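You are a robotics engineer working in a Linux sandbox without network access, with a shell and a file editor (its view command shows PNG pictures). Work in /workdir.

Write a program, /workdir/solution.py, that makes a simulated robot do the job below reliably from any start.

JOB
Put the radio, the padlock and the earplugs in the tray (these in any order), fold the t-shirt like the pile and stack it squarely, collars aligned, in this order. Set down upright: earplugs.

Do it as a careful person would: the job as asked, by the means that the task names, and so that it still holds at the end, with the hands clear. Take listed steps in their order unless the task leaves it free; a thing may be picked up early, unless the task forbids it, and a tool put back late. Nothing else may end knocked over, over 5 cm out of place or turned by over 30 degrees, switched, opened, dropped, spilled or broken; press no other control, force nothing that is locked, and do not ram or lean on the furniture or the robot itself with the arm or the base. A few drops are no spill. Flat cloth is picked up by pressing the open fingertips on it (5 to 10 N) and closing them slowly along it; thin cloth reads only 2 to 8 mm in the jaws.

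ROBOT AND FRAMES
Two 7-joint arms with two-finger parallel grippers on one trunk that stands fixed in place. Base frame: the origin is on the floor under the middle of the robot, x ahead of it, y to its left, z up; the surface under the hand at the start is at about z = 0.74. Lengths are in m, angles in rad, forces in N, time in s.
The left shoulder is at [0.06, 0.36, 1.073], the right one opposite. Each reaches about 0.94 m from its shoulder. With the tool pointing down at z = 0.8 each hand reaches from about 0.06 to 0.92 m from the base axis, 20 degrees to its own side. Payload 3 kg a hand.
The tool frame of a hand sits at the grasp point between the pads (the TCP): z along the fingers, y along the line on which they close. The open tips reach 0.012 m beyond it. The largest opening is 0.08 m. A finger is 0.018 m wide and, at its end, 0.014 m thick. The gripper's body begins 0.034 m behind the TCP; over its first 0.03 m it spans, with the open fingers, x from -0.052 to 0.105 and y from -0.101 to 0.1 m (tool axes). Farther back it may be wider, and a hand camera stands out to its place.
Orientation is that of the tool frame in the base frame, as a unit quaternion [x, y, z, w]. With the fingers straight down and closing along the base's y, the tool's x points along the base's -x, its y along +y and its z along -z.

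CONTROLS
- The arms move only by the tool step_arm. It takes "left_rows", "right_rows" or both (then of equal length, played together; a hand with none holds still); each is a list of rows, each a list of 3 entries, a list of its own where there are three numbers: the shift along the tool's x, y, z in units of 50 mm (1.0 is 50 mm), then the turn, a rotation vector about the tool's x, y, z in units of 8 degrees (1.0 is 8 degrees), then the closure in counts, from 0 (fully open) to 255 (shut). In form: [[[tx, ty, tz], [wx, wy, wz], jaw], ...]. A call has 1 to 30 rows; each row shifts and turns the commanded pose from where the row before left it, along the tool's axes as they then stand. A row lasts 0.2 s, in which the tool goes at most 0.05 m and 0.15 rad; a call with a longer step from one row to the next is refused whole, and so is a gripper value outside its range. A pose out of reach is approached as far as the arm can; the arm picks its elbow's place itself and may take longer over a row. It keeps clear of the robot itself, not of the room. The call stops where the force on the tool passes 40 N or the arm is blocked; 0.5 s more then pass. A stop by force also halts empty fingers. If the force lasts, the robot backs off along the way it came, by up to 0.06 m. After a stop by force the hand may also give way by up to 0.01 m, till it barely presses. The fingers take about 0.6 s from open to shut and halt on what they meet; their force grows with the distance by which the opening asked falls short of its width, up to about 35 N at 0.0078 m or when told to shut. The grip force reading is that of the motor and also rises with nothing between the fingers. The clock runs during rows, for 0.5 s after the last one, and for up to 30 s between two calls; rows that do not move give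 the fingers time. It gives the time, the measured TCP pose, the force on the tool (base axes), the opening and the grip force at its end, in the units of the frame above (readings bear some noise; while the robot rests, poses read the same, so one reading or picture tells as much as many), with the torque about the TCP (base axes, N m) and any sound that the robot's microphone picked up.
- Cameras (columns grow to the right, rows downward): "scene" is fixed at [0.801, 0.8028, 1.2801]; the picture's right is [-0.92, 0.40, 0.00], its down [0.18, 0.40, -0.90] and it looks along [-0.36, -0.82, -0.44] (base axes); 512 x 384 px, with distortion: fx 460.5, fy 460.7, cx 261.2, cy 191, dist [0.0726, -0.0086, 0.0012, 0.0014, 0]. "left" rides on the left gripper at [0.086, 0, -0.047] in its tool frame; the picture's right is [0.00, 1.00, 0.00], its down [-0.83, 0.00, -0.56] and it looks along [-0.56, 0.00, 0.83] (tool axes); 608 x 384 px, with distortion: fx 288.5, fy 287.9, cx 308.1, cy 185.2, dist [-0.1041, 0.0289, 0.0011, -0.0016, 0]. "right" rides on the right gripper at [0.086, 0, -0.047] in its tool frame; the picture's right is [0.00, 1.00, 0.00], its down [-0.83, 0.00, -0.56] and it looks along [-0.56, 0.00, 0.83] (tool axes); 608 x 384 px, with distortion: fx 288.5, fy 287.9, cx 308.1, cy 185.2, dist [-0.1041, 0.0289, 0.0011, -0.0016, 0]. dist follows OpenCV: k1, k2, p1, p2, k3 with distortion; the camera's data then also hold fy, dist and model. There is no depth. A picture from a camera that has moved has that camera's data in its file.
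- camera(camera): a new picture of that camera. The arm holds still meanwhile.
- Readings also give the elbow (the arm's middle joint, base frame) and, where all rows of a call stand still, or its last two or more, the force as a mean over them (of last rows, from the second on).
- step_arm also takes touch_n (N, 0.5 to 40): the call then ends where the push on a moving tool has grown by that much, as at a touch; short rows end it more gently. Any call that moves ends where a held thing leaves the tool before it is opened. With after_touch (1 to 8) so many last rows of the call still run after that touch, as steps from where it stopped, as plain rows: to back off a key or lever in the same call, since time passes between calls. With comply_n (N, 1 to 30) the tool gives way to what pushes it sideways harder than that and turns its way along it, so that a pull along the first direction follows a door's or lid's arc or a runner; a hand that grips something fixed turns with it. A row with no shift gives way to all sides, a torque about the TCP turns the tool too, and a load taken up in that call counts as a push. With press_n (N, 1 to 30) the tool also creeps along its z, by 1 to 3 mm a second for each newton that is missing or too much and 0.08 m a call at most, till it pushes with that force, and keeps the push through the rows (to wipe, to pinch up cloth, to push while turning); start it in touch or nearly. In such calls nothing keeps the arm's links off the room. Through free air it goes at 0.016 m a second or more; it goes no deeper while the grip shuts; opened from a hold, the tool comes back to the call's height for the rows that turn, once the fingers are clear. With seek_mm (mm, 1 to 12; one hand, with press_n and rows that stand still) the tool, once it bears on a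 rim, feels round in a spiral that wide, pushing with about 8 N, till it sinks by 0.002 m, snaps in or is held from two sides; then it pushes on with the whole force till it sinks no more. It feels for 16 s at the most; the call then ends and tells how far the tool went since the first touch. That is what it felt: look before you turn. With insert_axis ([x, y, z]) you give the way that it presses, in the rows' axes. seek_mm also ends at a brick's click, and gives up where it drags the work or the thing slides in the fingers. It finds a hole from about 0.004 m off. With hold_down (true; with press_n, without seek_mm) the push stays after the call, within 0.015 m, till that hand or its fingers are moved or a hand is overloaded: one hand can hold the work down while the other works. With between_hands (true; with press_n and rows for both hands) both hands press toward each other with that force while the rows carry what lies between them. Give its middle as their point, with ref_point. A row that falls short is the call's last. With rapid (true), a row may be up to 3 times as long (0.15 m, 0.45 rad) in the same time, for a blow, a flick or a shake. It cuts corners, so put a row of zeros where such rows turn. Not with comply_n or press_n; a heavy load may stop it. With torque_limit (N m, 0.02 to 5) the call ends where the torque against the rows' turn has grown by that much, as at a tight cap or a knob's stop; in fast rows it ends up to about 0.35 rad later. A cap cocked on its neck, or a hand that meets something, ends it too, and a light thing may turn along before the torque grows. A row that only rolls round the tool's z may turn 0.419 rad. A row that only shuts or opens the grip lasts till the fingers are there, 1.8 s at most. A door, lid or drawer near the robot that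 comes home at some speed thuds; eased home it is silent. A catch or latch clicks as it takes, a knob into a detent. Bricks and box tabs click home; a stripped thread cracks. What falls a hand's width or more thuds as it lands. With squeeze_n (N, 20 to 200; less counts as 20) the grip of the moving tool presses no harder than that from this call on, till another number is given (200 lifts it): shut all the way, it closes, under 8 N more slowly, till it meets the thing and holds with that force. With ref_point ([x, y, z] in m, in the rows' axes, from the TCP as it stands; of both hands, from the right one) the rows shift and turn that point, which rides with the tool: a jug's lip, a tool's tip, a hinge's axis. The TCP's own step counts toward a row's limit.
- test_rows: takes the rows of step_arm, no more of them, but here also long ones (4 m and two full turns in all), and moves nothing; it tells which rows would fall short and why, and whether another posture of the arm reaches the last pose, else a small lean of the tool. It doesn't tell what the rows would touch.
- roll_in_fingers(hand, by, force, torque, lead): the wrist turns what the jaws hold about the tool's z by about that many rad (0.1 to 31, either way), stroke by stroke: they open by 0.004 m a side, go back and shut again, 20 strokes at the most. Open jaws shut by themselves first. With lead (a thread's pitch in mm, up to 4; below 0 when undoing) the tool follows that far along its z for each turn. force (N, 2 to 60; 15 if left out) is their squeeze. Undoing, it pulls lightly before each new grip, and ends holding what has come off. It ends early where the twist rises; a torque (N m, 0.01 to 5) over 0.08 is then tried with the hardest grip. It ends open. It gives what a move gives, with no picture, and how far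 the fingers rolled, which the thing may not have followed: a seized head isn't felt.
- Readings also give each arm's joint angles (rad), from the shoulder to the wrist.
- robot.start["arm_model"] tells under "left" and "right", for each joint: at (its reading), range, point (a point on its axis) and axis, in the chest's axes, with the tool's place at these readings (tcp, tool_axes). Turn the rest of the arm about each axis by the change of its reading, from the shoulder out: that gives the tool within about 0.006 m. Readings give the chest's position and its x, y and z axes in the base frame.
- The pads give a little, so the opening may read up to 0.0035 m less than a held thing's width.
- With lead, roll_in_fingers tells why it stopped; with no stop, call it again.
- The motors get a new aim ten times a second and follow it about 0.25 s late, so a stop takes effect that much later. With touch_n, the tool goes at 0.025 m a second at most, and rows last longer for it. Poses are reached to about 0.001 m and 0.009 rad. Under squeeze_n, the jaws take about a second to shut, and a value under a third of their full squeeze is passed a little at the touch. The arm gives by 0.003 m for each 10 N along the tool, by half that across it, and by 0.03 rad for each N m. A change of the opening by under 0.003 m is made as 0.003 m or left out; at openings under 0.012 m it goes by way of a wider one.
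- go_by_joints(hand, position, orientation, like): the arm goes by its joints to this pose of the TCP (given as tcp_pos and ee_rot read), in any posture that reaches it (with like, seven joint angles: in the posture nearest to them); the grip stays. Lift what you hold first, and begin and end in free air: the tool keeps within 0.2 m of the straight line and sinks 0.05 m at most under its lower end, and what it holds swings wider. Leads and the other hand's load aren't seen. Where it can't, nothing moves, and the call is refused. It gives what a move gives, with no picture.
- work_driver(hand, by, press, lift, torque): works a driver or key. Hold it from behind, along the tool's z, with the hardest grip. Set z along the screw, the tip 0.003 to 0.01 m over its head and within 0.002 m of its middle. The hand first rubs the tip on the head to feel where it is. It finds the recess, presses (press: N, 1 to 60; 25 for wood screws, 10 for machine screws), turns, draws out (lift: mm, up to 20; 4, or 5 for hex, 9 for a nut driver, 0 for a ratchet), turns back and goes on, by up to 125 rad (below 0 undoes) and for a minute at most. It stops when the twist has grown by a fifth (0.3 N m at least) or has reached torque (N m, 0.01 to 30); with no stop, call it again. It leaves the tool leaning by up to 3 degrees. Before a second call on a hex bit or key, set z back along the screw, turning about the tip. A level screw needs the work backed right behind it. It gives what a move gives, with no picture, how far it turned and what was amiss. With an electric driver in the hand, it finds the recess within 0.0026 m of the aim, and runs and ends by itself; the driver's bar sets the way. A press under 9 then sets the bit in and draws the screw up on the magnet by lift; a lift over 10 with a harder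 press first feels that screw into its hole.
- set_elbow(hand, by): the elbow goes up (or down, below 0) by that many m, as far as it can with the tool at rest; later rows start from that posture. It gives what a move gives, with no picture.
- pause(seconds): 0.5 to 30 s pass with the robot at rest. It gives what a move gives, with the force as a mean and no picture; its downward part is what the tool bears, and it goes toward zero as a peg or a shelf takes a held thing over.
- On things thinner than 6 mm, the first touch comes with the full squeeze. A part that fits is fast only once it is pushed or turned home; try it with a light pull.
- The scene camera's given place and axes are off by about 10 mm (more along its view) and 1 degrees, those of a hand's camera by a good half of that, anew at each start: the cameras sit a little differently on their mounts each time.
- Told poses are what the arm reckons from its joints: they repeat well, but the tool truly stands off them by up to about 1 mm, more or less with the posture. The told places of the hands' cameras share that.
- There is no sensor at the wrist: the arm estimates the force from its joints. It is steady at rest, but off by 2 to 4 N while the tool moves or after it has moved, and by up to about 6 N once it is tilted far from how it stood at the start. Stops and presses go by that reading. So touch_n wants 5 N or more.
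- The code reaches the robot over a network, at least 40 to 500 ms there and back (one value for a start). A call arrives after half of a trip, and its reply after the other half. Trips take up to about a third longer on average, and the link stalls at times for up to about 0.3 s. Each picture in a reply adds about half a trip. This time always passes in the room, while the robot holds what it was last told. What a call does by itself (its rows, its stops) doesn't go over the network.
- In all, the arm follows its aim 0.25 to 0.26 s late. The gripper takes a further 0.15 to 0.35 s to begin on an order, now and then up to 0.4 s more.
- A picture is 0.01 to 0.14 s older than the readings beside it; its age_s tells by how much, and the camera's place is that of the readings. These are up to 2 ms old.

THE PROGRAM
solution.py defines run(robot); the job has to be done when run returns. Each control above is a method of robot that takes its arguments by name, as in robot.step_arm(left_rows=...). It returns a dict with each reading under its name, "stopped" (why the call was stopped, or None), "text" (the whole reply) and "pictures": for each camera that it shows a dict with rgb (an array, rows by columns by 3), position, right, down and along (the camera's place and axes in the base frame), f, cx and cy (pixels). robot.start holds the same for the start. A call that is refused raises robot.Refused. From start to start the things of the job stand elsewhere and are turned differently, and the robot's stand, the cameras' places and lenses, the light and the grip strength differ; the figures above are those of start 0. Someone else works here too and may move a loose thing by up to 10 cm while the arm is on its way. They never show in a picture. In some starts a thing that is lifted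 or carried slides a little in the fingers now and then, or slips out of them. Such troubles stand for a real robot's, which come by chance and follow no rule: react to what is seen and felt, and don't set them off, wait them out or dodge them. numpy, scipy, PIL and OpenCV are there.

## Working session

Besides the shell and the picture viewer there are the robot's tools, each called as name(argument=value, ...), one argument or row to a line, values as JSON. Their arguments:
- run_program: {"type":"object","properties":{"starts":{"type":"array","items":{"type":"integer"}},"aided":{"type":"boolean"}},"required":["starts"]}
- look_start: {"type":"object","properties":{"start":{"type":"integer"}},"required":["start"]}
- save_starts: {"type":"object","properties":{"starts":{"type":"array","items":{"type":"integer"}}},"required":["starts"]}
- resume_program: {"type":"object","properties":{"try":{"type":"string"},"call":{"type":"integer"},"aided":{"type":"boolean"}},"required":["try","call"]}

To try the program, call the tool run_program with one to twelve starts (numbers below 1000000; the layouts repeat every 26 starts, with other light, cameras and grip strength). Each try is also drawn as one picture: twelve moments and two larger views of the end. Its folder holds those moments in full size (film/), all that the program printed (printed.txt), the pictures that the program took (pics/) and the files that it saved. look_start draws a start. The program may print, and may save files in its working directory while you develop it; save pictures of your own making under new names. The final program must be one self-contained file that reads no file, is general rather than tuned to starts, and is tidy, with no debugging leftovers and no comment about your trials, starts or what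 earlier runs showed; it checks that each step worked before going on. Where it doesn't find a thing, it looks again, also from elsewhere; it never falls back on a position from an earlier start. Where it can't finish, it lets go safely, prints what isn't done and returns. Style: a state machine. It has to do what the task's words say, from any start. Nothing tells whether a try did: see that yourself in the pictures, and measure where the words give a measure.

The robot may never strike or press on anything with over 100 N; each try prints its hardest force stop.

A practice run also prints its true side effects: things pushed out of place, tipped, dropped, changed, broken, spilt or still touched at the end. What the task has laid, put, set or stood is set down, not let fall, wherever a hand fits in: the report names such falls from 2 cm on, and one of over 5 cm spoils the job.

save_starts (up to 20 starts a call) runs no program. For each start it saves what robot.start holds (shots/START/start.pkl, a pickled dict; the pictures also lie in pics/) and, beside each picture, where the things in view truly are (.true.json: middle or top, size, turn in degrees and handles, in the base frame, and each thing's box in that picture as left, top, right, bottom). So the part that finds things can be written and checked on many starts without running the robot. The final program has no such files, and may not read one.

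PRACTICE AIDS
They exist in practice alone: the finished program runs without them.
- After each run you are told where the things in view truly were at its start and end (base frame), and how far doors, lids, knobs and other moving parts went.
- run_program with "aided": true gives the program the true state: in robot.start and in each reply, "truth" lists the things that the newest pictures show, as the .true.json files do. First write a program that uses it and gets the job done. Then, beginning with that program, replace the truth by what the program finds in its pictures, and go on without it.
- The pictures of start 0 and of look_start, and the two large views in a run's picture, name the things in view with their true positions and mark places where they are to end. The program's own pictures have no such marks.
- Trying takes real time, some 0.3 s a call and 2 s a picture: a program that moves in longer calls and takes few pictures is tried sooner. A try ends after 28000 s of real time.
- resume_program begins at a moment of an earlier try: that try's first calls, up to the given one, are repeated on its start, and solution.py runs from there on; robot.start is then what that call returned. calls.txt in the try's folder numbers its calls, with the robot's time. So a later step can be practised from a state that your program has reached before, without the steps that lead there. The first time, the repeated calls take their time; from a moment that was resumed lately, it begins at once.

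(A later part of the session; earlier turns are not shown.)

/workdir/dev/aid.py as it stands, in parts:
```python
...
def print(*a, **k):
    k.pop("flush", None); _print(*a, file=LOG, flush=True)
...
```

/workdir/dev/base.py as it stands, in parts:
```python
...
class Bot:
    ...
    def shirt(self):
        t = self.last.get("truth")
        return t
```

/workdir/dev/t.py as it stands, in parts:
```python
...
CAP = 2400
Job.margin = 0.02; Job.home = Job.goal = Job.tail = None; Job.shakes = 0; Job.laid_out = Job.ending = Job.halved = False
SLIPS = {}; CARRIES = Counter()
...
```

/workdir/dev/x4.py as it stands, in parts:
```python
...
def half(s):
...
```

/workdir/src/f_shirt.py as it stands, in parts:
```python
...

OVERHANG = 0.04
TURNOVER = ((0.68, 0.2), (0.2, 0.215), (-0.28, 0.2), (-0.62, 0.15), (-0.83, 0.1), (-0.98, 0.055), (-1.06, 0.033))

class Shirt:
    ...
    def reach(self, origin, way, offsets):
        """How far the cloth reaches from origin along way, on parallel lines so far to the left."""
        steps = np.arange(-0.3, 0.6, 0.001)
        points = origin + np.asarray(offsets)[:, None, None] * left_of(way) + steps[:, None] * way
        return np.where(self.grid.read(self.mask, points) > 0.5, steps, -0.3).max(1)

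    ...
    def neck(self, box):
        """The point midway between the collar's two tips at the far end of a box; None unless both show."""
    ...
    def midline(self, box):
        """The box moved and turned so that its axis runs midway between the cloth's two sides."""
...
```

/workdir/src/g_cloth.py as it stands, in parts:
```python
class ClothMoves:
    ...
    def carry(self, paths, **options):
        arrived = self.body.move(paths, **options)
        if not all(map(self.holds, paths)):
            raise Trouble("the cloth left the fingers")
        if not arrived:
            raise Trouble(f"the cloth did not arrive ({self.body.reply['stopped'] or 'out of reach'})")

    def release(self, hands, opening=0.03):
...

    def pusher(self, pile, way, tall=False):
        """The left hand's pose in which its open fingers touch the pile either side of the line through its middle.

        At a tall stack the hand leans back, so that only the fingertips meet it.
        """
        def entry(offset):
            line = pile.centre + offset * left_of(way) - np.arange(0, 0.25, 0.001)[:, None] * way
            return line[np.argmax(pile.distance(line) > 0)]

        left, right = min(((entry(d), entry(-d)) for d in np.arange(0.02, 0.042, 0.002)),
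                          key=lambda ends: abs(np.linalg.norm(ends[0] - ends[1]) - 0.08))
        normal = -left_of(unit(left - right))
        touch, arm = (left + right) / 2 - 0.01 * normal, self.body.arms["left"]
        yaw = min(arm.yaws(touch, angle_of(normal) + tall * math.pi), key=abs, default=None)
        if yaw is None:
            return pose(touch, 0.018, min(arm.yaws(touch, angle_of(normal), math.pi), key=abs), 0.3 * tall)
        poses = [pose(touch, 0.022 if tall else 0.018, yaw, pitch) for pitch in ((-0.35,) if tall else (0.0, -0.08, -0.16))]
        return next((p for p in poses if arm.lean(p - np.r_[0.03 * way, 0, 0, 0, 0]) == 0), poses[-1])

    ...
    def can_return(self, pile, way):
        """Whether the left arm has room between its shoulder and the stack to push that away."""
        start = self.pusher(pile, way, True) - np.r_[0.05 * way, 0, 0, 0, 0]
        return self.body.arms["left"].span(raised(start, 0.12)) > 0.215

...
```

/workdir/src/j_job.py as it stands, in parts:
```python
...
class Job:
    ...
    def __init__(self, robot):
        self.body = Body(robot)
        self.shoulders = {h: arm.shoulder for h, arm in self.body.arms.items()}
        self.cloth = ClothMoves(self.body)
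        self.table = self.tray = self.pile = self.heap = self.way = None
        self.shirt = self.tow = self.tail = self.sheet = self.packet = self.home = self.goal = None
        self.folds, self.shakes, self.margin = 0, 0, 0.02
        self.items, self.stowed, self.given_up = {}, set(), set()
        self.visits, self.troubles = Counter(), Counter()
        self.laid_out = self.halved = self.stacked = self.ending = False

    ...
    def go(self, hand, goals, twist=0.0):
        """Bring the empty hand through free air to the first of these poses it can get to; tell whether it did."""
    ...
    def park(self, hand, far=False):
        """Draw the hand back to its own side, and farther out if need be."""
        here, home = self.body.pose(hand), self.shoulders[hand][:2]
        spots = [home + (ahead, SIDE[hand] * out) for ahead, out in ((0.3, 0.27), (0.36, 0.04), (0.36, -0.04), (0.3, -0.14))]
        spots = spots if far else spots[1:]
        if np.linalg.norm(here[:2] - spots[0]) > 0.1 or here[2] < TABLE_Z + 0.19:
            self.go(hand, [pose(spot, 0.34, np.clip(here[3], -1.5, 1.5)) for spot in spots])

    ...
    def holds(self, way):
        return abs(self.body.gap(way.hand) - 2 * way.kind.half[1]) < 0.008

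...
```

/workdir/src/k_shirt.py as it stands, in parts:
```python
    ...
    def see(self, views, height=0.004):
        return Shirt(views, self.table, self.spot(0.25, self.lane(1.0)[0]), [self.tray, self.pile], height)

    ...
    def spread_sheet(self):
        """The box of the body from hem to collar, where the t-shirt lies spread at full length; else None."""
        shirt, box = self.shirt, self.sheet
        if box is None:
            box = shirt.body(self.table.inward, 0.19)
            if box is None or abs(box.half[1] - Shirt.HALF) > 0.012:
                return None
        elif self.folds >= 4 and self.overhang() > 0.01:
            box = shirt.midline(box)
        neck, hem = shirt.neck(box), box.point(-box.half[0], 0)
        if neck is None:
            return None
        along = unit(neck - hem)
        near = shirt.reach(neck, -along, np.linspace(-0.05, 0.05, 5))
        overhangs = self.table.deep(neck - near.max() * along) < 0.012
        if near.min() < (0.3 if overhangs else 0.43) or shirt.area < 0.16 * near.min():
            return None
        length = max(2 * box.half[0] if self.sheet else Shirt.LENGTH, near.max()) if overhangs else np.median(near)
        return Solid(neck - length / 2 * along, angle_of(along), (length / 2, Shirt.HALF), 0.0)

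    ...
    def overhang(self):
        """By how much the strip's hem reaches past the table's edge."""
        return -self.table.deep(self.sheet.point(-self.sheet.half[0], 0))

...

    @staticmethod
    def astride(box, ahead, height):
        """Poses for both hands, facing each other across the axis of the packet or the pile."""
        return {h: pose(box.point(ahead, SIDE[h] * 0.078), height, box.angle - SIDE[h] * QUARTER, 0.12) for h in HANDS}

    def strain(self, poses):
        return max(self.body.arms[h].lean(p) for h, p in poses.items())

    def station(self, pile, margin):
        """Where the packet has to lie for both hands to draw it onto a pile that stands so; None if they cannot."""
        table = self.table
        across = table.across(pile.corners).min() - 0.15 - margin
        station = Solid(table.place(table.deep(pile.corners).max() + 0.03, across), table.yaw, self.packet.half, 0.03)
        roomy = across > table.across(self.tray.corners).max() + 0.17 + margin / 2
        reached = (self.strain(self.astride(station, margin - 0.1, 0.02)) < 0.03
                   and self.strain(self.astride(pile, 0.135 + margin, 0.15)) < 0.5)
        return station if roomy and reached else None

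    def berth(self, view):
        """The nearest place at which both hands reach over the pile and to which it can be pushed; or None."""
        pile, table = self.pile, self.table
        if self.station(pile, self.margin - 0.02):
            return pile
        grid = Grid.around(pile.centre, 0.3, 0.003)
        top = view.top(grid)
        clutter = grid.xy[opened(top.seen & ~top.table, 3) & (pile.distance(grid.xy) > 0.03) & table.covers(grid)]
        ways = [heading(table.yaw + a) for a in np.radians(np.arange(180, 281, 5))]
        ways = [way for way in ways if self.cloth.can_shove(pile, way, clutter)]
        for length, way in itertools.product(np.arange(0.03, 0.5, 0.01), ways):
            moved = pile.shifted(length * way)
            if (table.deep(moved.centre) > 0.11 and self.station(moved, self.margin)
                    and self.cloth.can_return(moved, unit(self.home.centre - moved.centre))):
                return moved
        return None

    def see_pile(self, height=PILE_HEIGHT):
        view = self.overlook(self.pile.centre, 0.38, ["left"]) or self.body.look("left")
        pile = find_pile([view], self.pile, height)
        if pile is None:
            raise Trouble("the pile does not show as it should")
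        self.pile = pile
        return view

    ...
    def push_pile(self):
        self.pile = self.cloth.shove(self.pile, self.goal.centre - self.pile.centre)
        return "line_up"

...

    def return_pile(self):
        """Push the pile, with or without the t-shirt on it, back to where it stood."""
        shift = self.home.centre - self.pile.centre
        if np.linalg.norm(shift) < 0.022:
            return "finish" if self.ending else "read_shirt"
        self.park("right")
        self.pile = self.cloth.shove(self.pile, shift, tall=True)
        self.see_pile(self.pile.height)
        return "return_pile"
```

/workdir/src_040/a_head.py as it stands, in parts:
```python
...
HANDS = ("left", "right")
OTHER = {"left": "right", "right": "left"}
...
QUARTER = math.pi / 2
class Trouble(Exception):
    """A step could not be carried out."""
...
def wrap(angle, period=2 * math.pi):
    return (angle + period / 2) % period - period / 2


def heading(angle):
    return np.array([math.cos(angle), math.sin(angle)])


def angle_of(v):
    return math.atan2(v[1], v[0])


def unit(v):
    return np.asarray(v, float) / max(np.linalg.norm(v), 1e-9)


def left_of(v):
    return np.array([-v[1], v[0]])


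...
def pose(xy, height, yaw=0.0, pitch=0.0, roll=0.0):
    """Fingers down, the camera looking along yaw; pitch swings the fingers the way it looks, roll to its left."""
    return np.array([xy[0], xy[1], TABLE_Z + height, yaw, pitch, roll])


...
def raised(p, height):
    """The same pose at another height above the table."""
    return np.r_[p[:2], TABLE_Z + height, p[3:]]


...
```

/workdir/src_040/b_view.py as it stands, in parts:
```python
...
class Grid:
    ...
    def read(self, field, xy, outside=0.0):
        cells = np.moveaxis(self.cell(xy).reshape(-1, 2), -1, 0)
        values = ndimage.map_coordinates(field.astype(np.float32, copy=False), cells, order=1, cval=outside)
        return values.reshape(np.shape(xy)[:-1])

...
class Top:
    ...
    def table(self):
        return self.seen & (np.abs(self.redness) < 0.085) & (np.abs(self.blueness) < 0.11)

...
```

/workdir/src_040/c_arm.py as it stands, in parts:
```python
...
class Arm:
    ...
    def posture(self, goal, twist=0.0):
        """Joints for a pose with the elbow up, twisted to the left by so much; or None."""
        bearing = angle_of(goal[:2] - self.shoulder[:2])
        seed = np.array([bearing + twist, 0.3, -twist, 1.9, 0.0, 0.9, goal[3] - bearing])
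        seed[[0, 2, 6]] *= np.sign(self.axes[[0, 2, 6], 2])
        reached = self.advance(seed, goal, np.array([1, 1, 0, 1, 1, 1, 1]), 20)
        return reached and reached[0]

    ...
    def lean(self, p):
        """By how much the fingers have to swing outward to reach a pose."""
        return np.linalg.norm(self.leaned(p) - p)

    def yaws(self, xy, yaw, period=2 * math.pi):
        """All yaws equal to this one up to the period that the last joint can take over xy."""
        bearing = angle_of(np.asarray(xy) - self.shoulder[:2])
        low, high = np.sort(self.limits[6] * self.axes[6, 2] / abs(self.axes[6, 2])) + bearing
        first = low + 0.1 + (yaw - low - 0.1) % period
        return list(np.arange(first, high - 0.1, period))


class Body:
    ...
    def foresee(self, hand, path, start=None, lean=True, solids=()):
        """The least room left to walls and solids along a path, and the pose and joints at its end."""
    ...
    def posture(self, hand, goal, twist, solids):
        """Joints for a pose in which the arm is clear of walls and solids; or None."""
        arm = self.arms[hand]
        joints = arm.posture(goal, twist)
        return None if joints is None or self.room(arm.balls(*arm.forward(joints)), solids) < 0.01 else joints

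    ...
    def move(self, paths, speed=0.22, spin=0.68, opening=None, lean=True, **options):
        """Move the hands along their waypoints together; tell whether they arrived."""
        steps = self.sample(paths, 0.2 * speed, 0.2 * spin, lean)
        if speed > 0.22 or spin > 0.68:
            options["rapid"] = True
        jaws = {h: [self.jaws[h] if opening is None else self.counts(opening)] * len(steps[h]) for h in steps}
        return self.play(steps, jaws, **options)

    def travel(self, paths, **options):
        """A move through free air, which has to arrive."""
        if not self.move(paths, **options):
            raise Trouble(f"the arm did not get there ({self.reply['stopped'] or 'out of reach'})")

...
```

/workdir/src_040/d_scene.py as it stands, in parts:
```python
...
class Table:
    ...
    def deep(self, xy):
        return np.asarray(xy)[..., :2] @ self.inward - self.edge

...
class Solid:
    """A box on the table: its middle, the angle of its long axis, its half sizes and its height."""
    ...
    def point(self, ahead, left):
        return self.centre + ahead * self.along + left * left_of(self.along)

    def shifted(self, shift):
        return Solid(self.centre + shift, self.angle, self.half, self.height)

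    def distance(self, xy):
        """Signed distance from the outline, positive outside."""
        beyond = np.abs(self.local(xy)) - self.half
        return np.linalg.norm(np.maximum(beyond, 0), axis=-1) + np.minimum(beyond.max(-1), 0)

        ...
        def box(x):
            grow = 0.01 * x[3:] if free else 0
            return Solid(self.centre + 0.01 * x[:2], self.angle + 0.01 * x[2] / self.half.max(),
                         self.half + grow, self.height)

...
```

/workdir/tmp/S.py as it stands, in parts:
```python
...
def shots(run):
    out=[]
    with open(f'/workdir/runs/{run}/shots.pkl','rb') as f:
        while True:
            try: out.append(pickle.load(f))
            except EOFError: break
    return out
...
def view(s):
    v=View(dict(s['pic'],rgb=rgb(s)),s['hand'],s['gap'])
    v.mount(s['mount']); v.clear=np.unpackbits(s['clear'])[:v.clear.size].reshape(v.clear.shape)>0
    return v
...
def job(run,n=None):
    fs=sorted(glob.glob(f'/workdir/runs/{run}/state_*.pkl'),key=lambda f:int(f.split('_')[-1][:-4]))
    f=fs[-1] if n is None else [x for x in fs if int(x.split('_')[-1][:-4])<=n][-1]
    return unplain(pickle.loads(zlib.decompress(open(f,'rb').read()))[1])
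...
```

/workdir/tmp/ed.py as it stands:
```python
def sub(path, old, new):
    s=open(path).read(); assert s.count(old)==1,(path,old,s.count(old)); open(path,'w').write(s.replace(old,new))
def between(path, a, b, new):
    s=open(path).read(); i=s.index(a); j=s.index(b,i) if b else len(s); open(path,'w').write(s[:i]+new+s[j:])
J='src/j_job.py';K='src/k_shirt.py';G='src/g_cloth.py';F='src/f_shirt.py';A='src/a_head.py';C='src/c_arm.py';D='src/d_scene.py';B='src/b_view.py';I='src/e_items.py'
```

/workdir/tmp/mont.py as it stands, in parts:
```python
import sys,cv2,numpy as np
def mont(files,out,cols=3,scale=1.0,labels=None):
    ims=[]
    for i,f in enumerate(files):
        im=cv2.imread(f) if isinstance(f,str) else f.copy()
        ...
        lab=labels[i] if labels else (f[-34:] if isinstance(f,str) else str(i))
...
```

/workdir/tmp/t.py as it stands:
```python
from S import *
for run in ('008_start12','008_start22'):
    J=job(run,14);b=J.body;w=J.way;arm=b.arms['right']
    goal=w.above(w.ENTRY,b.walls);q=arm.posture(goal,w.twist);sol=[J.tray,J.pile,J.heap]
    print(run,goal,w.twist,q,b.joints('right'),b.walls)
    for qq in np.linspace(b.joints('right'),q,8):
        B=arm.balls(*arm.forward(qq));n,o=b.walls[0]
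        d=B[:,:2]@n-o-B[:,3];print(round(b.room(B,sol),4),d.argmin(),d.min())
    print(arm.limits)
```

View /workdir/tmp/a.png

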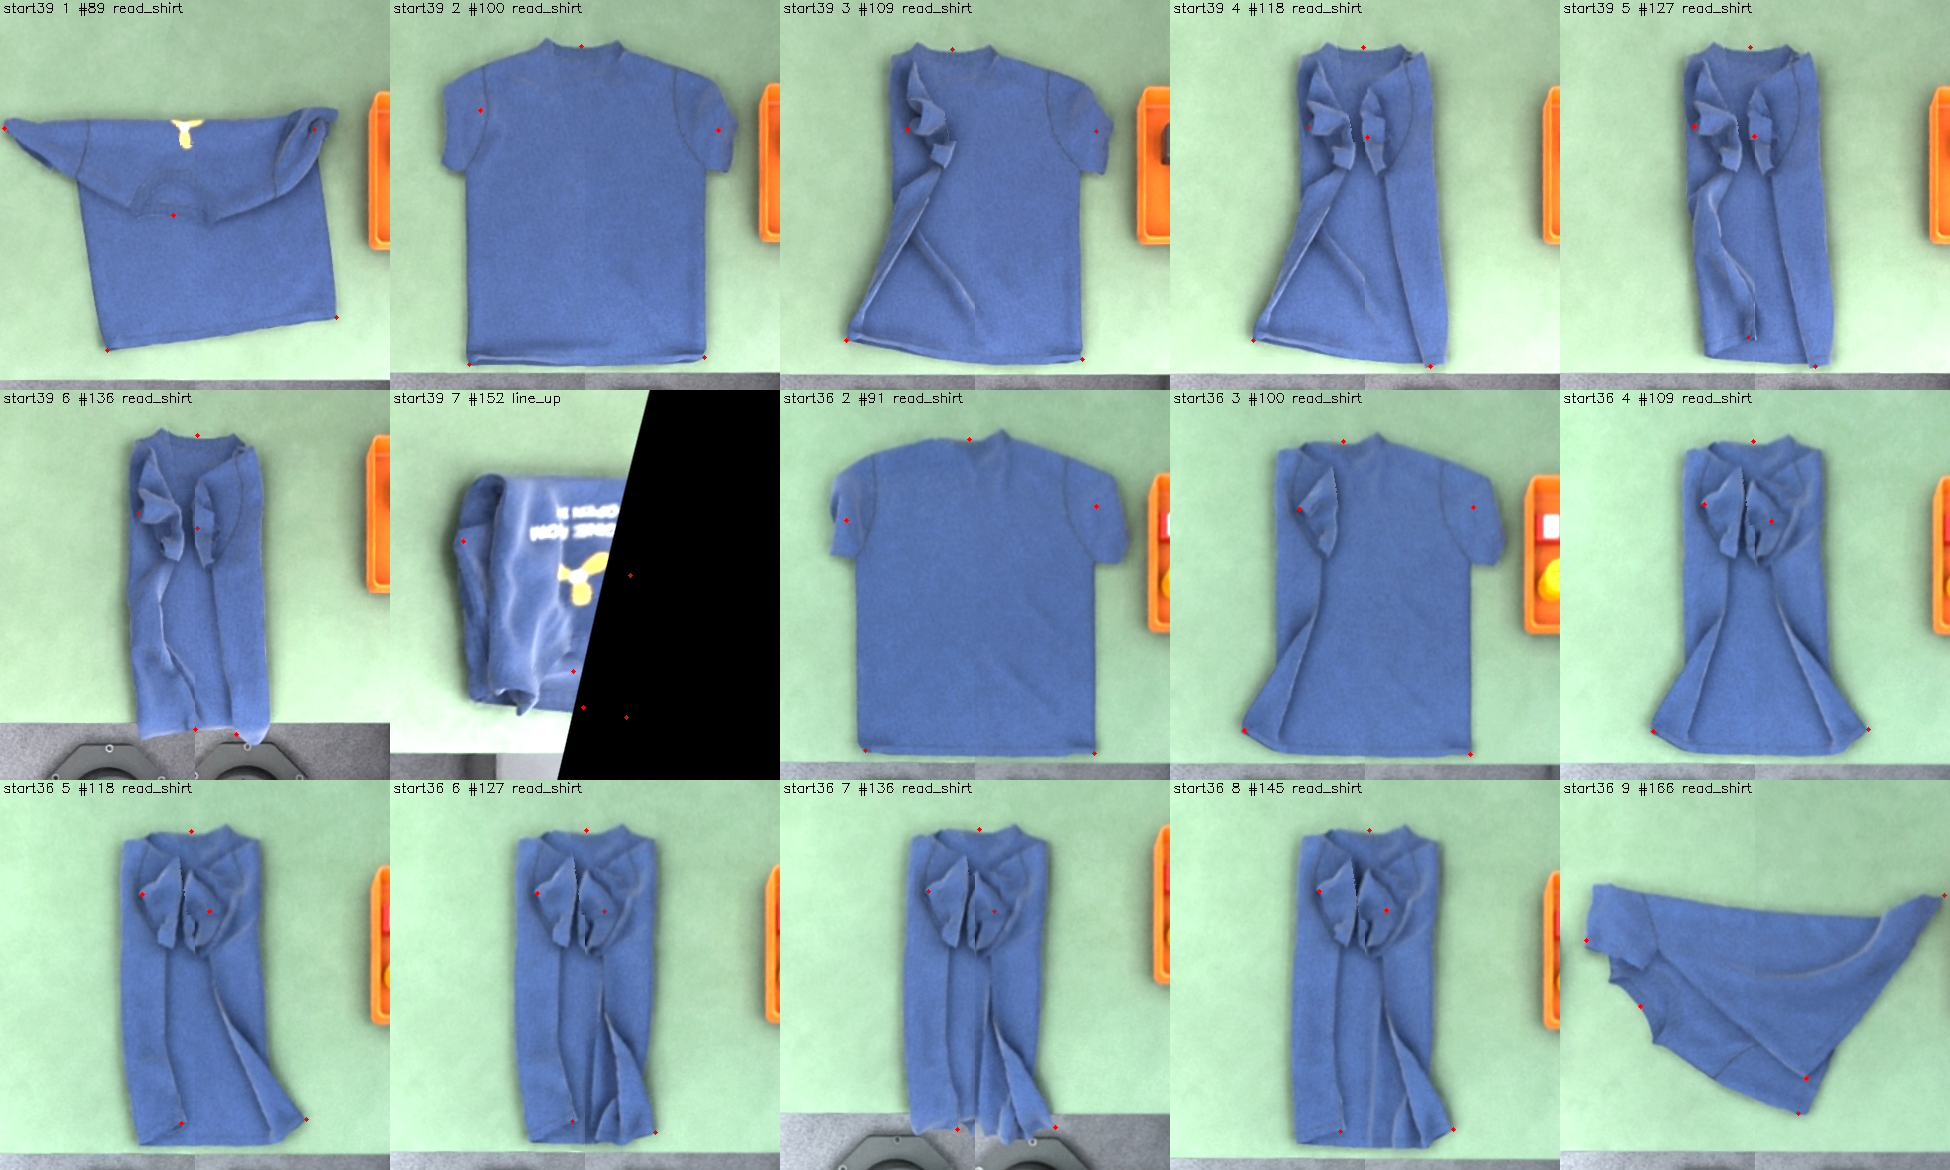

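```bash
cd /workdir && export PYTHONPATH=$PYTHONPATH:tmp && cat tmp/L.py | head -30; cat dev/f1.py; cat > tmp/q1.py <<'E'
from S import *
j=job('043_start33',188); b=j.body; arm=b.arms['left']
print(arm.limits.round(2))
for th in (0.35,0.6,0.75):
  print('lean',th)
  for (x0,y0,x1,y1,n) in ((0.33,0.16,0.66,0.30,0.35),(0.33,0.27,0.55,0.33,0.1),(0.34,0.3,0.5,0.3,-0.25),(0.45,0.2,0.72,0.3,0.1),(0.3,0.3,0.5,0.4,0.3)):
    out=[]
    for yaw in (n+math.pi,n-math.pi):
      for tw in (-1.0,-0.5,0,0.5,1.0):
        p0=pose((x0,y0),0.022,yaw,-th); p1=pose((x1,y1),0.022,yaw,-th); e=raised(p0,0.15)
        q=arm.posture(e,tw)
        if q is None: continue
        r,st=b.foresee('left',[p0,p1,raised(p1,0.15)],(e,q),False,())
        if st: out.append(f"y{yaw:.1f} t{tw} r{r:.3f} j4 {q[3]:.2f} j5 {q[4]:.1f}>{st[1][4]:.1f} j6 {q[5]:.1f} j7 {q[6]:.1f}>{st[1][6]:.1f}")
    print((x0,y0,x1,y1,n),*out,sep='\n    ')
E
python3 tmp/q1.py; cat > tmp/q2.py <<'E'
from S import *
S=shots('043_start36')
for n in (127,136,145):
    j=job('043_start36',n-2); V=[view(x) for x in S if x['n'] in (n,n+1)]
    j.shirt=j.see(V,0.012); box=j.sheet
    if j.folds>=4 and j.overhang()>0.01: box=j.shirt.midline(box)
    print(n,j.folds,j.overhang(),box.centre,box.angle,j.shirt.neck(box),j.spread_sheet())
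    print((j.shirt.reach(box.centre,box.along,np.arange(-0.12,0.1201,0.008))*1000).round())
E
python3 tmp/q2.py
```

```text
import glob,pickle,sys,os
sys.path.insert(0,'/workdir/tmp')
from mont import mont
exec(''.join(open(f).read() for f in sorted(glob.glob('/workdir/src/*.py'))))
np.set_printoptions(precision=3,suppress=True,linewidth=170)
TR=pickle.load(open('/workdir/tmp/truth.pkl','rb'))
def toprgb(v,g,h=0.0,gain=1.0):
    p=v.project(np.dstack([g.xy,np.full(g.shape,TABLE_Z+h)])).astype(np.float32)
    m=cv2.remap(v.rgb,p,None,cv2.INTER_LINEAR)[...,::-1]
    return cv2.convertScaleAbs(np.ascontiguousarray(m[::-1,::-1]),alpha=gain)
def px(g,xy):
    c=g.cell(np.asarray(xy)[...,:2]);return np.stack([g.shape[1]-1-c[...,1],g.shape[0]-1-c[...,0]],-1).round().astype(np.int32)
def dot(im,g,xy,col=(0,0,255),r=3):
    for p in px(g,xy).reshape(-1,2): cv2.circle(im,tuple(map(int,p)),r,col,-1)
def poly(im,g,xy,col=(0,255,255),closed_=True): cv2.polylines(im,[px(g,xy)],closed_,col,1)
# log the true place of the strip at each waypoint of the half fold
def tr(body, tag):
    body.robot.camera(camera="scene"); t = body.robot.truth["blue t-shirt"]; K = np.array(t["own_corners"] + [t["neck"]])
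    over = K[:2, 0].mean() + 0.8 * np.minimum(K[:2, 2] - TABLE_Z, 0).mean()
    log("   AT", tag, "x", K[:, 0], "z", K[:, 2] - TABLE_Z, "centre", t["centre"], "corners x", np.array(t["corners"])[:, 0])
_carry2 = ClothMoves.carry
def carry2(s, paths, **o):
    if s.body.robot.state != "fold_half": return _carry2(s, paths, **o)
    tr(s.body, "start")
    n = len(paths["left"])
    for a, b in zip(CUTS, CUTS[1:] + [n]):
        _carry2(s, {h: p[a:b] for h, p in paths.items()}, **o); tr(s.body, b)
ClothMoves.carry = carry2
_slide2 = ClothMoves.slide
def slide2(s, *a, **k):
    if s.body.robot.state == "fold_half": tr(s.body, "released")
    return _slide2(s, *a, **k)
ClothMoves.slide = slide2
CUTS = [0, 1]
[[-2.86  2.86]
 [-1.73  1.73]
 [-2.86  2.86]
 [ 0.1   3.04]
 [-2.86  2.86]
 [-0.58  3.12]
 [-3.65  2.08]]
lean 0.35
(0.33, 0.16, 0.66, 0.3, 0.35)
    y-2.8 t0 r0.044 j4 2.97 j5 -0.9>-0.7 j6 0.4 j7 -1.4>-2.1
    y-2.8 t0.5 r0.044 j4 3.00 j5 -0.5>-1.1 j6 0.3 j7 -1.6>-1.9
(0.33, 0.27, 0.55, 0.33, 0.1)
(0.34, 0.3, 0.5, 0.3, -0.25)
(0.45, 0.2, 0.72, 0.3, 0.1)
    y-3.0 t-1.0 r0.045 j4 2.75 j5 -1.1>-0.7 j6 0.2 j7 -1.8>-2.4
    y-3.0 t0 r0.044 j4 2.76 j5 -0.9>-0.7 j6 0.2 j7 -1.8>-2.4
    y-3.0 t0.5 r0.044 j4 2.77 j5 -0.9>-0.9 j6 0.1 j7 -1.9>-2.3
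    y-3.0 t1.0 r0.045 j4 2.80 j5 -0.7>-1.2 j6 0.1 j7 -2.0>-2.2
(0.3, 0.3, 0.5, 0.4, 0.3)
lean 0.6
(0.33, 0.16, 0.66, 0.3, 0.35)
    y-2.8 t-1.0 r0.031 j4 2.93 j5 -1.5>-2.6 j6 0.9 j7 -0.8>0.2
    y-2.8 t-0.5 r0.031 j4 2.93 j5 -1.4>-2.3 j6 0.7 j7 -0.8>-0.1
    y-2.8 t0 r0.031 j4 2.94 j5 -1.3>-1.2 j6 0.5 j7 -0.9>-1.5
    y-2.8 t0.5 r0.031 j4 2.96 j5 -1.2>-1.5 j6 0.4 j7 -0.9>-1.4
(0.33, 0.27, 0.55, 0.33, 0.1)
(0.34, 0.3, 0.5, 0.3, -0.25)
(0.45, 0.2, 0.72, 0.3, 0.1)
    y-3.0 t-0.5 r0.031 j4 2.69 j5 -1.9>-2.7 j6 0.2 j7 -0.9>-0.1
    y-3.0 t0 r0.031 j4 2.68 j5 -1.9>-2.2 j6 0.2 j7 -0.9>-0.6
    y-3.0 t0.5 r0.031 j4 2.68 j5 -1.9>-1.3 j6 0.2 j7 -0.9>-1.8
    y-3.0 t1.0 r0.031 j4 2.68 j5 -1.9>-1.6 j6 0.2 j7 -0.9>-1.7
(0.3, 0.3, 0.5, 0.4, 0.3)
lean 0.75
(0.33, 0.16, 0.66, 0.3, 0.35)
    y-2.8 t-1.0 r0.022 j4 2.93 j5 -1.6>-2.7 j6 1.0 j7 -0.7>0.2
    y-2.8 t-0.5 r0.022 j4 2.94 j5 -1.5>-2.3 j6 0.8 j7 -0.7>-0.1
    y-2.8 t0 r0.022 j4 2.94 j5 -1.5>-1.9 j6 0.7 j7 -0.7>-0.8
    y-2.8 t0.5 r0.022 j4 2.94 j5 -1.4>-1.9 j6 0.6 j7 -0.7>-1.0
    y-2.8 t1.0 r0.022 j4 2.97 j5 -1.2>-2.7 j6 0.4 j7 -0.8>0.3
(0.33, 0.27, 0.55, 0.33, 0.1)
(0.34, 0.3, 0.5, 0.3, -0.25)
(0.45, 0.2, 0.72, 0.3, 0.1)
    y-3.0 t0 r0.022 j4 2.70 j5 -2.1>-2.4 j6 0.4 j7 -0.6>-0.5
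    y-3.0 t0.5 r0.022 j4 2.70 j5 -2.1>-2.0 j6 0.4 j7 -0.6>-1.1
(0.3, 0.3, 0.5, 0.4, 0.3)
127 4 -0.013681086435504919 [0.636 0.008] 0.02397359403451618 [0.87  0.013] <L.Solid object at 0x7f55b8bc6550>
[-300. -300.  199.  215.  217.  221.  224.  228.  237.  235.  232.  228.  226.  225.  223.  225.  225.  226.  228.  228.  230.  230.  228.  226.  223.  221.  221.  219.
  211. -300. -300.]
136 4 0.047651406904964055 [0.574 0.015] -0.017862712637946476 None None
[-300. -166.  217.  223.  225.  227.  232.  238.  242.  238.  236.  232.  230.  229.  229.  231.  231.  233.  233.  233.  234.  232.  230.  228.  226.  224.  224.  219.
  177. -300. -300.]Traceback (most recent call last):
  File "/workdir/tmp/q2.py", line 7, in <module>
    print(n,j.folds,j.overhang(),box.centre,box.angle,j.shirt.neck(box),j.spread_sheet())
                    ~~~~~~~~~~^^
  File "<string>", line 1813, in overhang
AttributeError: 'NoneType' object has no attribute 'point'
```

```bash
cd /workdir && export PYTHONPATH=$PYTHONPATH:tmp && cp -r src src_043 && python3 - <<'E'
from ed import *
between(G,'    def pusher(self','    @staticmethod\n    def arc','''    @staticmethod
    def contact(pile, way):
        """Where open fingers meet the pile either side of the line through its middle, and the angle they face."""
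        def entry(offset):
            line = pile.centre + offset * left_of(way) - np.arange(0, 0.25, 0.001)[:, None] * way
            return line[np.argmax(pile.distance(line) > 0)]

        left, right = min(((entry(d), entry(-d)) for d in np.arange(0.02, 0.042, 0.002)),
                          key=lambda ends: abs(np.linalg.norm(ends[0] - ends[1]) - 0.08))
        return (left + right) / 2, angle_of(left - right) - QUARTER

    def pusher(self, pile, way):
        """The left hand's pose, a little behind the pile, from which it pushes that one way."""
        (touch, facing), arm = self.contact(pile, way), self.body.arms["left"]
        place = touch - 0.01 * heading(facing) - RUN_UP * way
        yaw = min(arm.yaws(place, facing), key=abs, default=None)
        if yaw is None:
            return pose(place, 0.018, min(arm.yaws(place, facing, math.pi), key=abs))
        poses = [pose(place, 0.018, yaw, pitch) for pitch in (0.0, -0.08, -0.16)]
        return next((p for p in poses if arm.lean(p) == 0), poses[-1])

    def can_shove(self, pile, way, clutter):
        """Whether the left hand reaches behind the pile, with its fingers clear of these points."""
        start = self.pusher(pile, way)
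        fingers = Solid(start[:2], start[3], (0.009, 0.054), 0.0)
        return self.body.arms["left"].lean(start) < 0.03 and fingers.distance(clutter).min(initial=1.0) > 0.012

    def nudges(self, stack, way, length):
        """Ways to push the stack, leaning back so that only the fingertips meet it: hand, start, twist and length."""
        body, (touch, facing) = self.body, self.contact(stack, way)
        place = touch - 0.014 * heading(facing) - RUN_UP * way
        for share, hand, half_turn, twist in itertools.product((1.0, 0.7, 0.45, 0.25), HANDS, (-1, 1), (0.0, 0.5, -0.5)):
            start = pose(place, 0.021, wrap(facing) + half_turn * math.pi, -0.6)
            end = start + np.r_[(RUN_UP + share * length) * way, 0, 0, 0, 0]
            joints = body.posture(hand, raised(start, 0.17), twist, ())
            if (joints is not None and body.arms[hand].lean(end) == 0
                    and body.foresee(hand, [start, end], (raised(start, 0.17), joints), False)[0] > 0.008):
                yield hand, start, twist, share * length

    def shove(self, hand, start, way, length):
        """Come down to the start, push one way over the table and draw back; tell by how much the hand pushed."""
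        body, back = self.body, np.r_[RUN_UP * way, 0, 0, 0, 0]
        body.travel({hand: [raised(start, 0.17), raised(start, 0.09)]}, speed=0.35, spin=1.6, opening=0.08)
        body.move({hand: [raised(start, 0.055)]}, speed=0.12)
        if body.move({hand: [start]}, touch_n=8):
            body.move({hand: [start + back * (1 + length / RUN_UP)]}, speed=0.07)
        here = body.pose(hand)
        body.travel({hand: [here - 0.7 * back, raised(here - 0.7 * back, 0.17)]})
        return max(0.0, (here - start)[:2] @ way - RUN_UP) * way

''')
sub(F,'OVERHANG = 0.04\n','OVERHANG, RUN_UP = 0.04, 0.03\n')
sub(K,'''            if (table.deep(moved.centre) > 0.11 and self.station(moved, self.margin)
                    and self.cloth.can_return(moved, unit(self.home.centre - moved.centre))):''','''            if table.deep(moved.centre) > 0.11 and self.station(moved, self.margin):''')
sub(K,'''        self.pile = self.cloth.shove(self.pile, self.goal.centre - self.pile.centre)
''','''        shift = self.goal.centre - self.pile.centre
        self.stopover = self.stopover or self.pile
        start = self.cloth.pusher(self.pile, unit(shift))
        self.pile = self.pile.shifted(self.cloth.shove("left", start, unit(shift), np.linalg.norm(shift)))
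''')
between(K,'    def return_pile(self):',None,'''    def leg(self, goal, slack):
        """The next push toward a goal, as way and length: on the pile's near side, then on its right; None when there."""
        shift = goal.centre - self.pile.centre
        forward = self.table.yaw + wrap(self.pile.angle - self.table.yaw, QUARTER)
        slants = np.array([heading(forward + SLANT), heading(forward + QUARTER - SLANT)])
        lengths = np.linalg.solve(slants.T, shift)
        if lengths.min() > slack:
            return slants[0], lengths[0]
        facing = max((forward, forward + QUARTER), key=lambda angle: shift @ heading(angle))
        way = heading(facing + np.clip(wrap(angle_of(shift) - facing), -SLANT, SLANT))
        return (way, shift @ way) if shift @ way > slack else None

    def return_pile(self):
        """Push the pile, with or without the t-shirt on it, back along the way it came to where it stood."""
        leg = self.stopover and self.leg(self.stopover, 0.025)
        if leg is None:
            self.stopover, leg = None, self.leg(self.home, 0.014)
        if leg is None:
            return "finish" if self.ending else "read_shirt"
        way, length = leg
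        for hand, start, twist, length in self.cloth.nudges(self.pile, way, length):
            self.park(OTHER[hand], far=hand == "right")
            if self.go(hand, [raised(start, 0.17)], twist):
                self.pile = self.pile.shifted(self.cloth.shove(hand, start, way, length))
                self.park("right")
                self.see_pile(self.pile.height)
                return "return_pile"
        raise Trouble("no hand gets behind the pile")
''')
sub(F,'OVERHANG, RUN_UP = 0.04, 0.03\n','OVERHANG, RUN_UP, SLANT = 0.04, 0.03, 0.25\n')
sub(J,'self.home = self.goal = None','self.home = self.stopover = self.goal = None')
sub(K,'''        if neck is None:
            return None
''','''        if neck is None and self.sheet:
            end = shirt.reach(box.centre, box.along, np.linspace(-0.06, 0.06, 13)).max()
            neck = box.point(end, 0) if abs(end - box.half[0]) < 0.04 else None
        if neck is None:
            return None
''')
sub(G,'''        arrived = self.body.move(paths, **options)
        if not all''','''        arrived = self.body.move(paths, **options)
        if not arrived and all(self.holds(h) and np.linalg.norm(self.body.pose(h)[:3] - p[-1][:3]) < 0.05
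                               for h, p in paths.items()):
            self.body.move({h: p[-1:] for h, p in paths.items()}, speed=0.1)
            arrived = all(np.linalg.norm(self.body.pose(h)[:3] - p[-1][:3]) < 0.02 for h, p in paths.items())
        if not all''')
E
sed -i 's/Job.home = Job.goal/Job.stopover = Job.home = Job.goal/' dev/t.py
cat tmp/p1.py; grep -n "stack\b" runs/043_start33/log.txt | grep STATE; grep -B12 -m1 "TROUBLE" runs/043_start36/log.txt | cut -c1-200 | tail -5
```

```text
from S import *
P={0:(0.78,0.33,18),1:(0.65,0.30,-8),2:(0.69,0.45,-16),3:(0.62,0.42,12),4:(0.75,0.44,26),5:(0.69,0.53,16),6:(0.78,0.41,25),7:(0.66,0.43,15),8:(0.75,0.40,0),9:(0.68,0.22,-2),10:(0.62,0.47,-13),11:(0.76,0.39,7),12:(0.60,0.47,2),13:(0.58,0.47,7),15:(0.77,0.47,6),17:(0.54,0.47,2),18:(0.82,0.32,-22),19:(0.85,0.52,14),20:(0.64,0.31,-4),24:(0.70,0.41,-10),25:(0.54,0.31,13)}
edges={0:.44,4:.44,8:.44,15:.44,18:.49,19:.49,3:.34,16:.34,22:.34,25:.29,12:.24,17:.24}
np.set_printoptions(precision=3,suppress=True)
j=job('031_start1',168); j.cloth=ClothMoves(j.body)
class FV:
    def top(s,g):
        o=type('x',(),{})(); o.seen=np.zeros(g.shape,bool); o.table=o.seen; return o
for s,(x,y,a) in P.items():
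    if len(sys.argv)>1 and str(s) not in sys.argv[1:]: continue
    t=TR[s]; t={k['name']:k for k in t} if isinstance(t,list) else t
    j.table.edge=edges.get(s,.39); j.tray=Solid(t['tray']['centre'][:2],0,(0.107,0.1),0.04)
    j.home=j.pile=Solid((x-0.008,y-0.004),math.radians(a),(0.111,0.1),0.042); t=time.time()
    j.margin=0.02
    for pulls in range(7):
        b=j.berth(FV())
        if b: break
        if j.table.deep(j.pile.centre)<0.22: j.margin-=0.012; print('margin',j.margin); continue
        j.pile=j.pile.shifted(-0.065*unit(j.pile.centre-(0.06,0.36)))
    if not b: print(s,'none'); continue
    st=j.station(b,j.margin) or j.station(b,j.margin-0.02); sh=b.centre-j.pile.centre; back=np.array((x,y))-b.centre
    print(s,'pulls',pulls,'berth',b.centre,'len',round(np.linalg.norm(sh),2),'dir',round(math.degrees(angle_of(sh))%360),'station',st.centre,'lean',round(j.strain(j.astride(b,0.135,0.15)),2),'back',j.cloth.pusher(b,unit(back),True)[3:5] if back.any() else None,round(time.time()-t,1))
238:STATE stack after #176 cpu 26.1
248:STATE check_stack after #185 cpu 26.4
  #150 [304.0|1448] step n=11 {'press_n': 7} r:[ 0.44  -0.1    0.754] g3.2 F[-0.  1.  6.] 
STATE hoist after #150 cpu 24.7
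  #151 [305.3|1458] step n=1  l:[0.36 0.63 1.08] g80.0 F[-1. -0. -2.] 
  #152 [309.6|1491] step n=17 {'rapid': True} r:[0.581 0.177 1.314] g3.1 F[-2.  1. -2.] 
TROUBLE hoist the cloth did not arrive (out of reach) line 1669
```

```bash
cd /workdir && export PYTHONPATH=$PYTHONPATH:tmp && python3 - <<'E'
s=open('tmp/p1.py').read()
i=s.index("    print(s,'pulls'")
s=s[:i]+'''    print(s,'pulls',pulls,'berth',b.centre,'len',round(np.linalg.norm(sh),2),'dir',round(math.degrees(angle_of(sh))%360),end=' | ')
    stop=j.pile; j.pile=b
    for k in range(9):
        leg=stop and j.leg(stop,0.025)
        if leg is None: stop,leg=None,j.leg(j.home,0.014)
        if leg is None: break
        t=time.time(); o=next(j.cloth.nudges(j.pile,*leg),None)
        if o is None: print('STUCK',leg,end=''); break
        j.pile=j.pile.shifted(leg[0]*o[3]); print(f"{o[0][0]} {math.degrees(angle_of(leg[0])):.0f}d {o[3]:.2f}/{leg[1]:.2f} y{o[1][3]:.1f} t{o[2]} ({time.time()-t:.1f}s);",end=' ')
    print('err',j.pile.centre-j.home.centre)
'''
s=s.replace("j=job('031_start1',168)","j=job('043_start33',176)")
open('tmp/p1.py','w').write(s)
E
python3 tmp/p1.py
```

```text
0 pulls 1 berth [0.561 0.208] len 0.19 dir 220 | l 32d 0.17/0.17 y-2.8 t0.0 (0.0s); l 94d 0.03/0.03 y-1.3 t0.0 (0.0s); l 4d 0.06/0.06 y-2.8 t0.0 (0.0s); err [-0.     0.007]
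1 pulls 0 berth [0.604 0.282] len 0.04 dir 200 | r 6d 0.04/0.04 y3.0 t0.0 (0.0s); err [ 0.001 -0.009]
2 pulls 0 berth [0.574 0.356] len 0.14 dir 220 | l -2d 0.05/0.05 y2.9 t0.0 (0.0s); l 60d 0.11/0.11 y-1.9 t0.0 (0.0s); err [0. 0.]
3 pulls 0 berth [0.473 0.337] len 0.16 dir 210 | r 26d 0.11/0.16 y3.3 t0.0 (0.0s); l 26d 0.05/0.05 y-2.9 t0.0 (0.0s); err [ 0.004 -0.009]
4 pulls 2 berth [0.552 0.2  ] len 0.23 dir 255 | l 40d 0.12/0.12 y-2.7 t0.0 (0.0s); l 102d 0.15/0.15 y-1.1 t0.0 (0.0s); l 12d 0.13/0.13 y-2.7 t0.0 (0.0s); err [-0.002  0.012]
5 pulls 0 berth [0.509 0.281] len 0.3 dir 235 | l 30d 0.21/0.21 y-2.9 t0.0 (0.0s); l 92d 0.14/0.14 y-1.3 t0.0 (0.0s); err [0. 0.]
6 pulls 1 berth [0.502 0.259] len 0.25 dir 215 | l 35d 0.25/0.25 y-2.7 t0.0 (0.0s); l 11d 0.06/0.06 y-2.7 t0.0 (0.0s); err [-0.001  0.008]
7 pulls 0 berth [0.51  0.285] len 0.2 dir 225 | l 29d 0.16/0.16 y-2.9 t0.0 (0.0s); l 91d 0.06/0.06 y-1.3 t0.0 (0.0s); err [0. 0.]
8 pulls 0 berth [0.626 0.197] len 0.23 dir 240 | l 14d 0.07/0.07 y-3.1 t0.0 (0.0s); l 76d 0.19/0.19 y-1.6 t0.0 (0.0s); err [-0.  0.]
9 pulls 0 berth [0.632 0.213] len 0.04 dir 185 | l 5d 0.04/0.04 y-3.2 t0.0 (0.0s); err [0. 0.]
10 pulls 0 berth [0.508 0.406] len 0.12 dir 210 | STUCK (array([1.   , 0.023]), np.float64(0.07432547991017584))err [-0.104 -0.06 ]
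11 pulls 1 berth [0.524 0.308] len 0.18 dir 205 | l 21d 0.18/0.18 y-3.0 t0.0 (0.0s); l 12d 0.06/0.06 y-3.0 t0.0 (0.0s); err [0. 0.]
12 pulls 0 berth [0.469 0.381] len 0.15 dir 215 | r 16d 0.05/0.12 y3.2 t0.0 (0.0s); r 16d 0.02/0.06 y3.2 t0.0 (0.0s); STUCK (array([0.96 , 0.281]), np.float64(0.04801851492416176))err [-0.058 -0.066]
13 pulls 0 berth [0.504 0.321] len 0.16 dir 245 | l 21d 0.06/0.06 y-3.0 t0.0 (0.0s); l 83d 0.13/0.13 y-1.5 t0.0 (0.0s); err [0. 0.]
15 pulls 1 berth [0.559 0.26 ] len 0.24 dir 235 | l 20d 0.12/0.12 y-3.0 t0.0 (0.0s); l 82d 0.15/0.15 y-1.5 t0.0 (0.0s); STUCK (array([0.989, 0.149]), np.float64(0.06499999999999996))err [-0.064 -0.01 ]
17 pulls 0 berth [0.442 0.403] len 0.11 dir 215 | r 16d 0.04/0.09 y3.2 t0.0 (0.0s); STUCK (array([0.96 , 0.281]), np.float64(0.04695143681473599))err [-0.054 -0.052]
18 pulls 1 berth [0.67  0.228] len 0.12 dir 230 | l 54d 0.12/0.12 y-2.0 t0.0 (0.0s); l -8d 0.07/0.07 y2.8 t0.0 (0.0s); err [-0.    -0.001]
margin 0.008
margin -0.004
19 pulls 5 berth [0.603 0.212] len 0.27 dir 260 | l 28d 0.05/0.05 y-2.9 t0.0 (0.0s); l 90d 0.24/0.24 y-1.3 t0.0 (0.0s); STUCK (array([0.981, 0.196]), np.float64(0.19500000000000003))err [-0.191 -0.038]
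20 pulls 0 berth [0.587 0.285] len 0.05 dir 205 | r 10d 0.05/0.05 y3.1 t0.0 (0.0s); err [ 0.002 -0.012]
24 pulls 0 berth [0.577 0.326] len 0.14 dir 215 | r 4d 0.02/0.08 y3.0 t0.0 (0.0s); STUCK (array([0.997, 0.075]), np.float64(0.06149027971682748))err [-0.095 -0.078]
25 pulls 0 berth [0.502 0.306] len 0.03 dir 180 | r -0d 0.03/0.03 y3.4 t0.0 (0.0s); err [0. 0.]
```

```bash
cd /workdir && export PYTHONPATH=$PYTHONPATH:tmp && cat > tmp/q1.py <<'E'
from S import *
j=job('043_start33',188); b=j.body; arm=b.arms['left']
for th in (0.45,0.6):
  print('lean',th)
  for (x0,y0,x1,y1,n) in ((0.55,0.44,0.64,0.45,0.1),(0.5,0.45,0.73,0.49,0.24),(0.43,0.33,0.52,0.34,-0.17),(0.36,0.42,0.46,0.42,-0.22)):
    out=[]
    for yaw in (n+math.pi,n-math.pi):
      for tw in (-1.0,-0.5,0,0.5,1.0):
        p0=pose((x0,y0),0.022,yaw,-th); p1=pose((x1,y1),0.022,yaw,-th); e=raised(p0,0.17)
        q=arm.posture(e,tw)
        if q is None: continue
        r,st=b.foresee('left',[p0,p1],(e,q),False,())
        r0,st0=b.foresee('left',[p0],(e,q),False,())
        out.append(f"y{yaw:.1f} t{tw} r{r:.3f} {q.round(1)} {st0 and st0[1].round(1)} {st and st[1].round(1)}")
    print((x0,y0,x1,y1,n),*out,sep='\n    ')
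E
python3 tmp/q1.py
```

```text
lean 0.45
(0.55, 0.44, 0.64, 0.45, 0.1)
    y-3.0 t0.5 r0.039 [-0.7  0.1  0.5  2.7 -0.1 -0.1 -3.2] [-0.1  0.6 -0.1  2.5 -0.2 -0.4 -3. ] [-0.2  0.7 -0.   2.3 -0.3 -0.3 -3. ]
    y-3.0 t1.0 r0.039 [-1.4  0.2  1.   2.6 -1.1  0.1 -2.3] [-0.9  0.6  0.5  2.2 -2.3  0.2 -1.3] [-0.6  0.7  0.3  2.  -1.8  0.1 -1.7]
(0.5, 0.45, 0.73, 0.49, 0.24)
    y-2.9 t-1.0 r-1.000 [ 0.6 -0.  -1.   2.7 -0.9 -0.1 -2.4] None None
    y-2.9 t-0.5 r-1.000 [ 0.1 -0.  -0.5  2.8 -0.9 -0.1 -2.4] None None
    y-2.9 t0 r-1.000 [-0.4 -0.   0.   2.8 -0.8 -0.1 -2.5] [-0.7  0.5  0.3  2.3 -2.6  0.2 -0.8] None
    y-2.9 t0.5 r-1.000 [-0.7 -0.   0.5  2.8  0.1 -0.1 -3.2] None None
    y-2.9 t1.0 r-1.000 [-1.1 -0.   1.   2.8  0.6 -0.1 -3.6] None None
(0.43, 0.33, 0.52, 0.34, -0.17)
    y3.0 t0 r-1.000 [ 0.4 -0.2  0.   2.9  1.3 -0.1  2. ] None None
    y3.0 t0.5 r-1.000 [-0.1 -0.2  0.5  2.9  1.5  0.   1.8] None None
    y3.0 t1.0 r-1.000 [-0.6 -0.3  1.   2.9  1.6  0.2  1.8] None None
    y-3.3 t-1.0 r-1.000 [ 0.7 -0.3 -1.   2.9 -1.5  0.  -2.1] None None
    y-3.3 t-0.5 r-1.000 [ 0.2 -0.2 -0.5  2.9 -1.3 -0.1 -2.3] None None
(0.36, 0.42, 0.46, 0.42, -0.22)
lean 0.6
(0.55, 0.44, 0.64, 0.45, 0.1)
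    y-3.0 t-1.0 r-1.000 [ 0.6  0.3 -1.   2.6 -1.  -0.4 -2.3] None None
    y-3.0 t-0.5 r-1.000 [ 0.2  0.1 -0.5  2.7 -0.5 -0.3 -2.7] None None
    y-3.0 t0 r-1.000 [-0.2  0.1  0.   2.7 -0.2 -0.3 -3. ] None None
    y-3.0 t0.5 r-1.000 [-0.7  0.1  0.5  2.7  0.1 -0.3 -3.3] None None
(0.5, 0.45, 0.73, 0.49, 0.24)
    y-2.9 t-0.5 r-1.000 [ 0.3  0.  -0.5  2.9  0.1 -0.4 -3.1] None None
    y-2.9 t0 r-1.000 [-0.2  0.   0.   2.9  0.1 -0.4 -3.2] None None
    y-2.9 t0.5 r-1.000 [-0.6  0.   0.5  2.9  0.2 -0.4 -3.3] None None
    y-2.9 t1.0 r-1.000 [-1.1  0.1  1.   2.9  0.3 -0.4 -3.4] None None
(0.43, 0.33, 0.52, 0.34, -0.17)
    y3.0 t0.5 r-1.000 [-0.2 -0.2  0.5  2.7  2.5  0.   0.7] None None
    y3.0 t1.0 r0.031 [-0.7 -0.3  1.   2.8  2.2  0.2  1.2] [-1.9 -0.5  2.3  2.7  2.7  0.6  0.8] [-2.1 -0.7  2.4  2.4  2.5  0.5  0.9]
    y-3.3 t-1.0 r-1.000 [ 0.9 -0.2 -1.   2.7 -2.7  0.  -0.8] None None
(0.36, 0.42, 0.46, 0.42, -0.22)
```

```bash
cd /workdir && ls runs/043_start32/film | tr '\n' ' '; grep -E "^ *(219|220|226|227|234) " runs/043_start32/calls.txt | cut -c1-600; tail -22 runs/043_start32/calls.txt | cut -c1-200 | head -12
```

```text
00_0s.png 01_35s.png 02_53s.png 03_80s.png 04_112s.png 05_134s.png 06_172s.png 07_206s.png 08_261s.png 09_325s.png 10_385s.png 11_457s.png 219 424.2 s step_arm
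220 427.6 s step_arm
226 436.8 s step_arm
227 439.4 s step_arm
234 450.9 s step_arm
216 418.6 s camera
217 421.2 s step_arm
218 422.3 s step_arm
219 424.2 s step_arm
220 427.6 s step_arm
221 429.3 s step_arm
222 431.2 s go_by_joints
223 431.3 s camera
224 433.7 s step_arm
225 434.8 s step_arm
226 436.8 s step_arm
227 439.4 s step_arm
```

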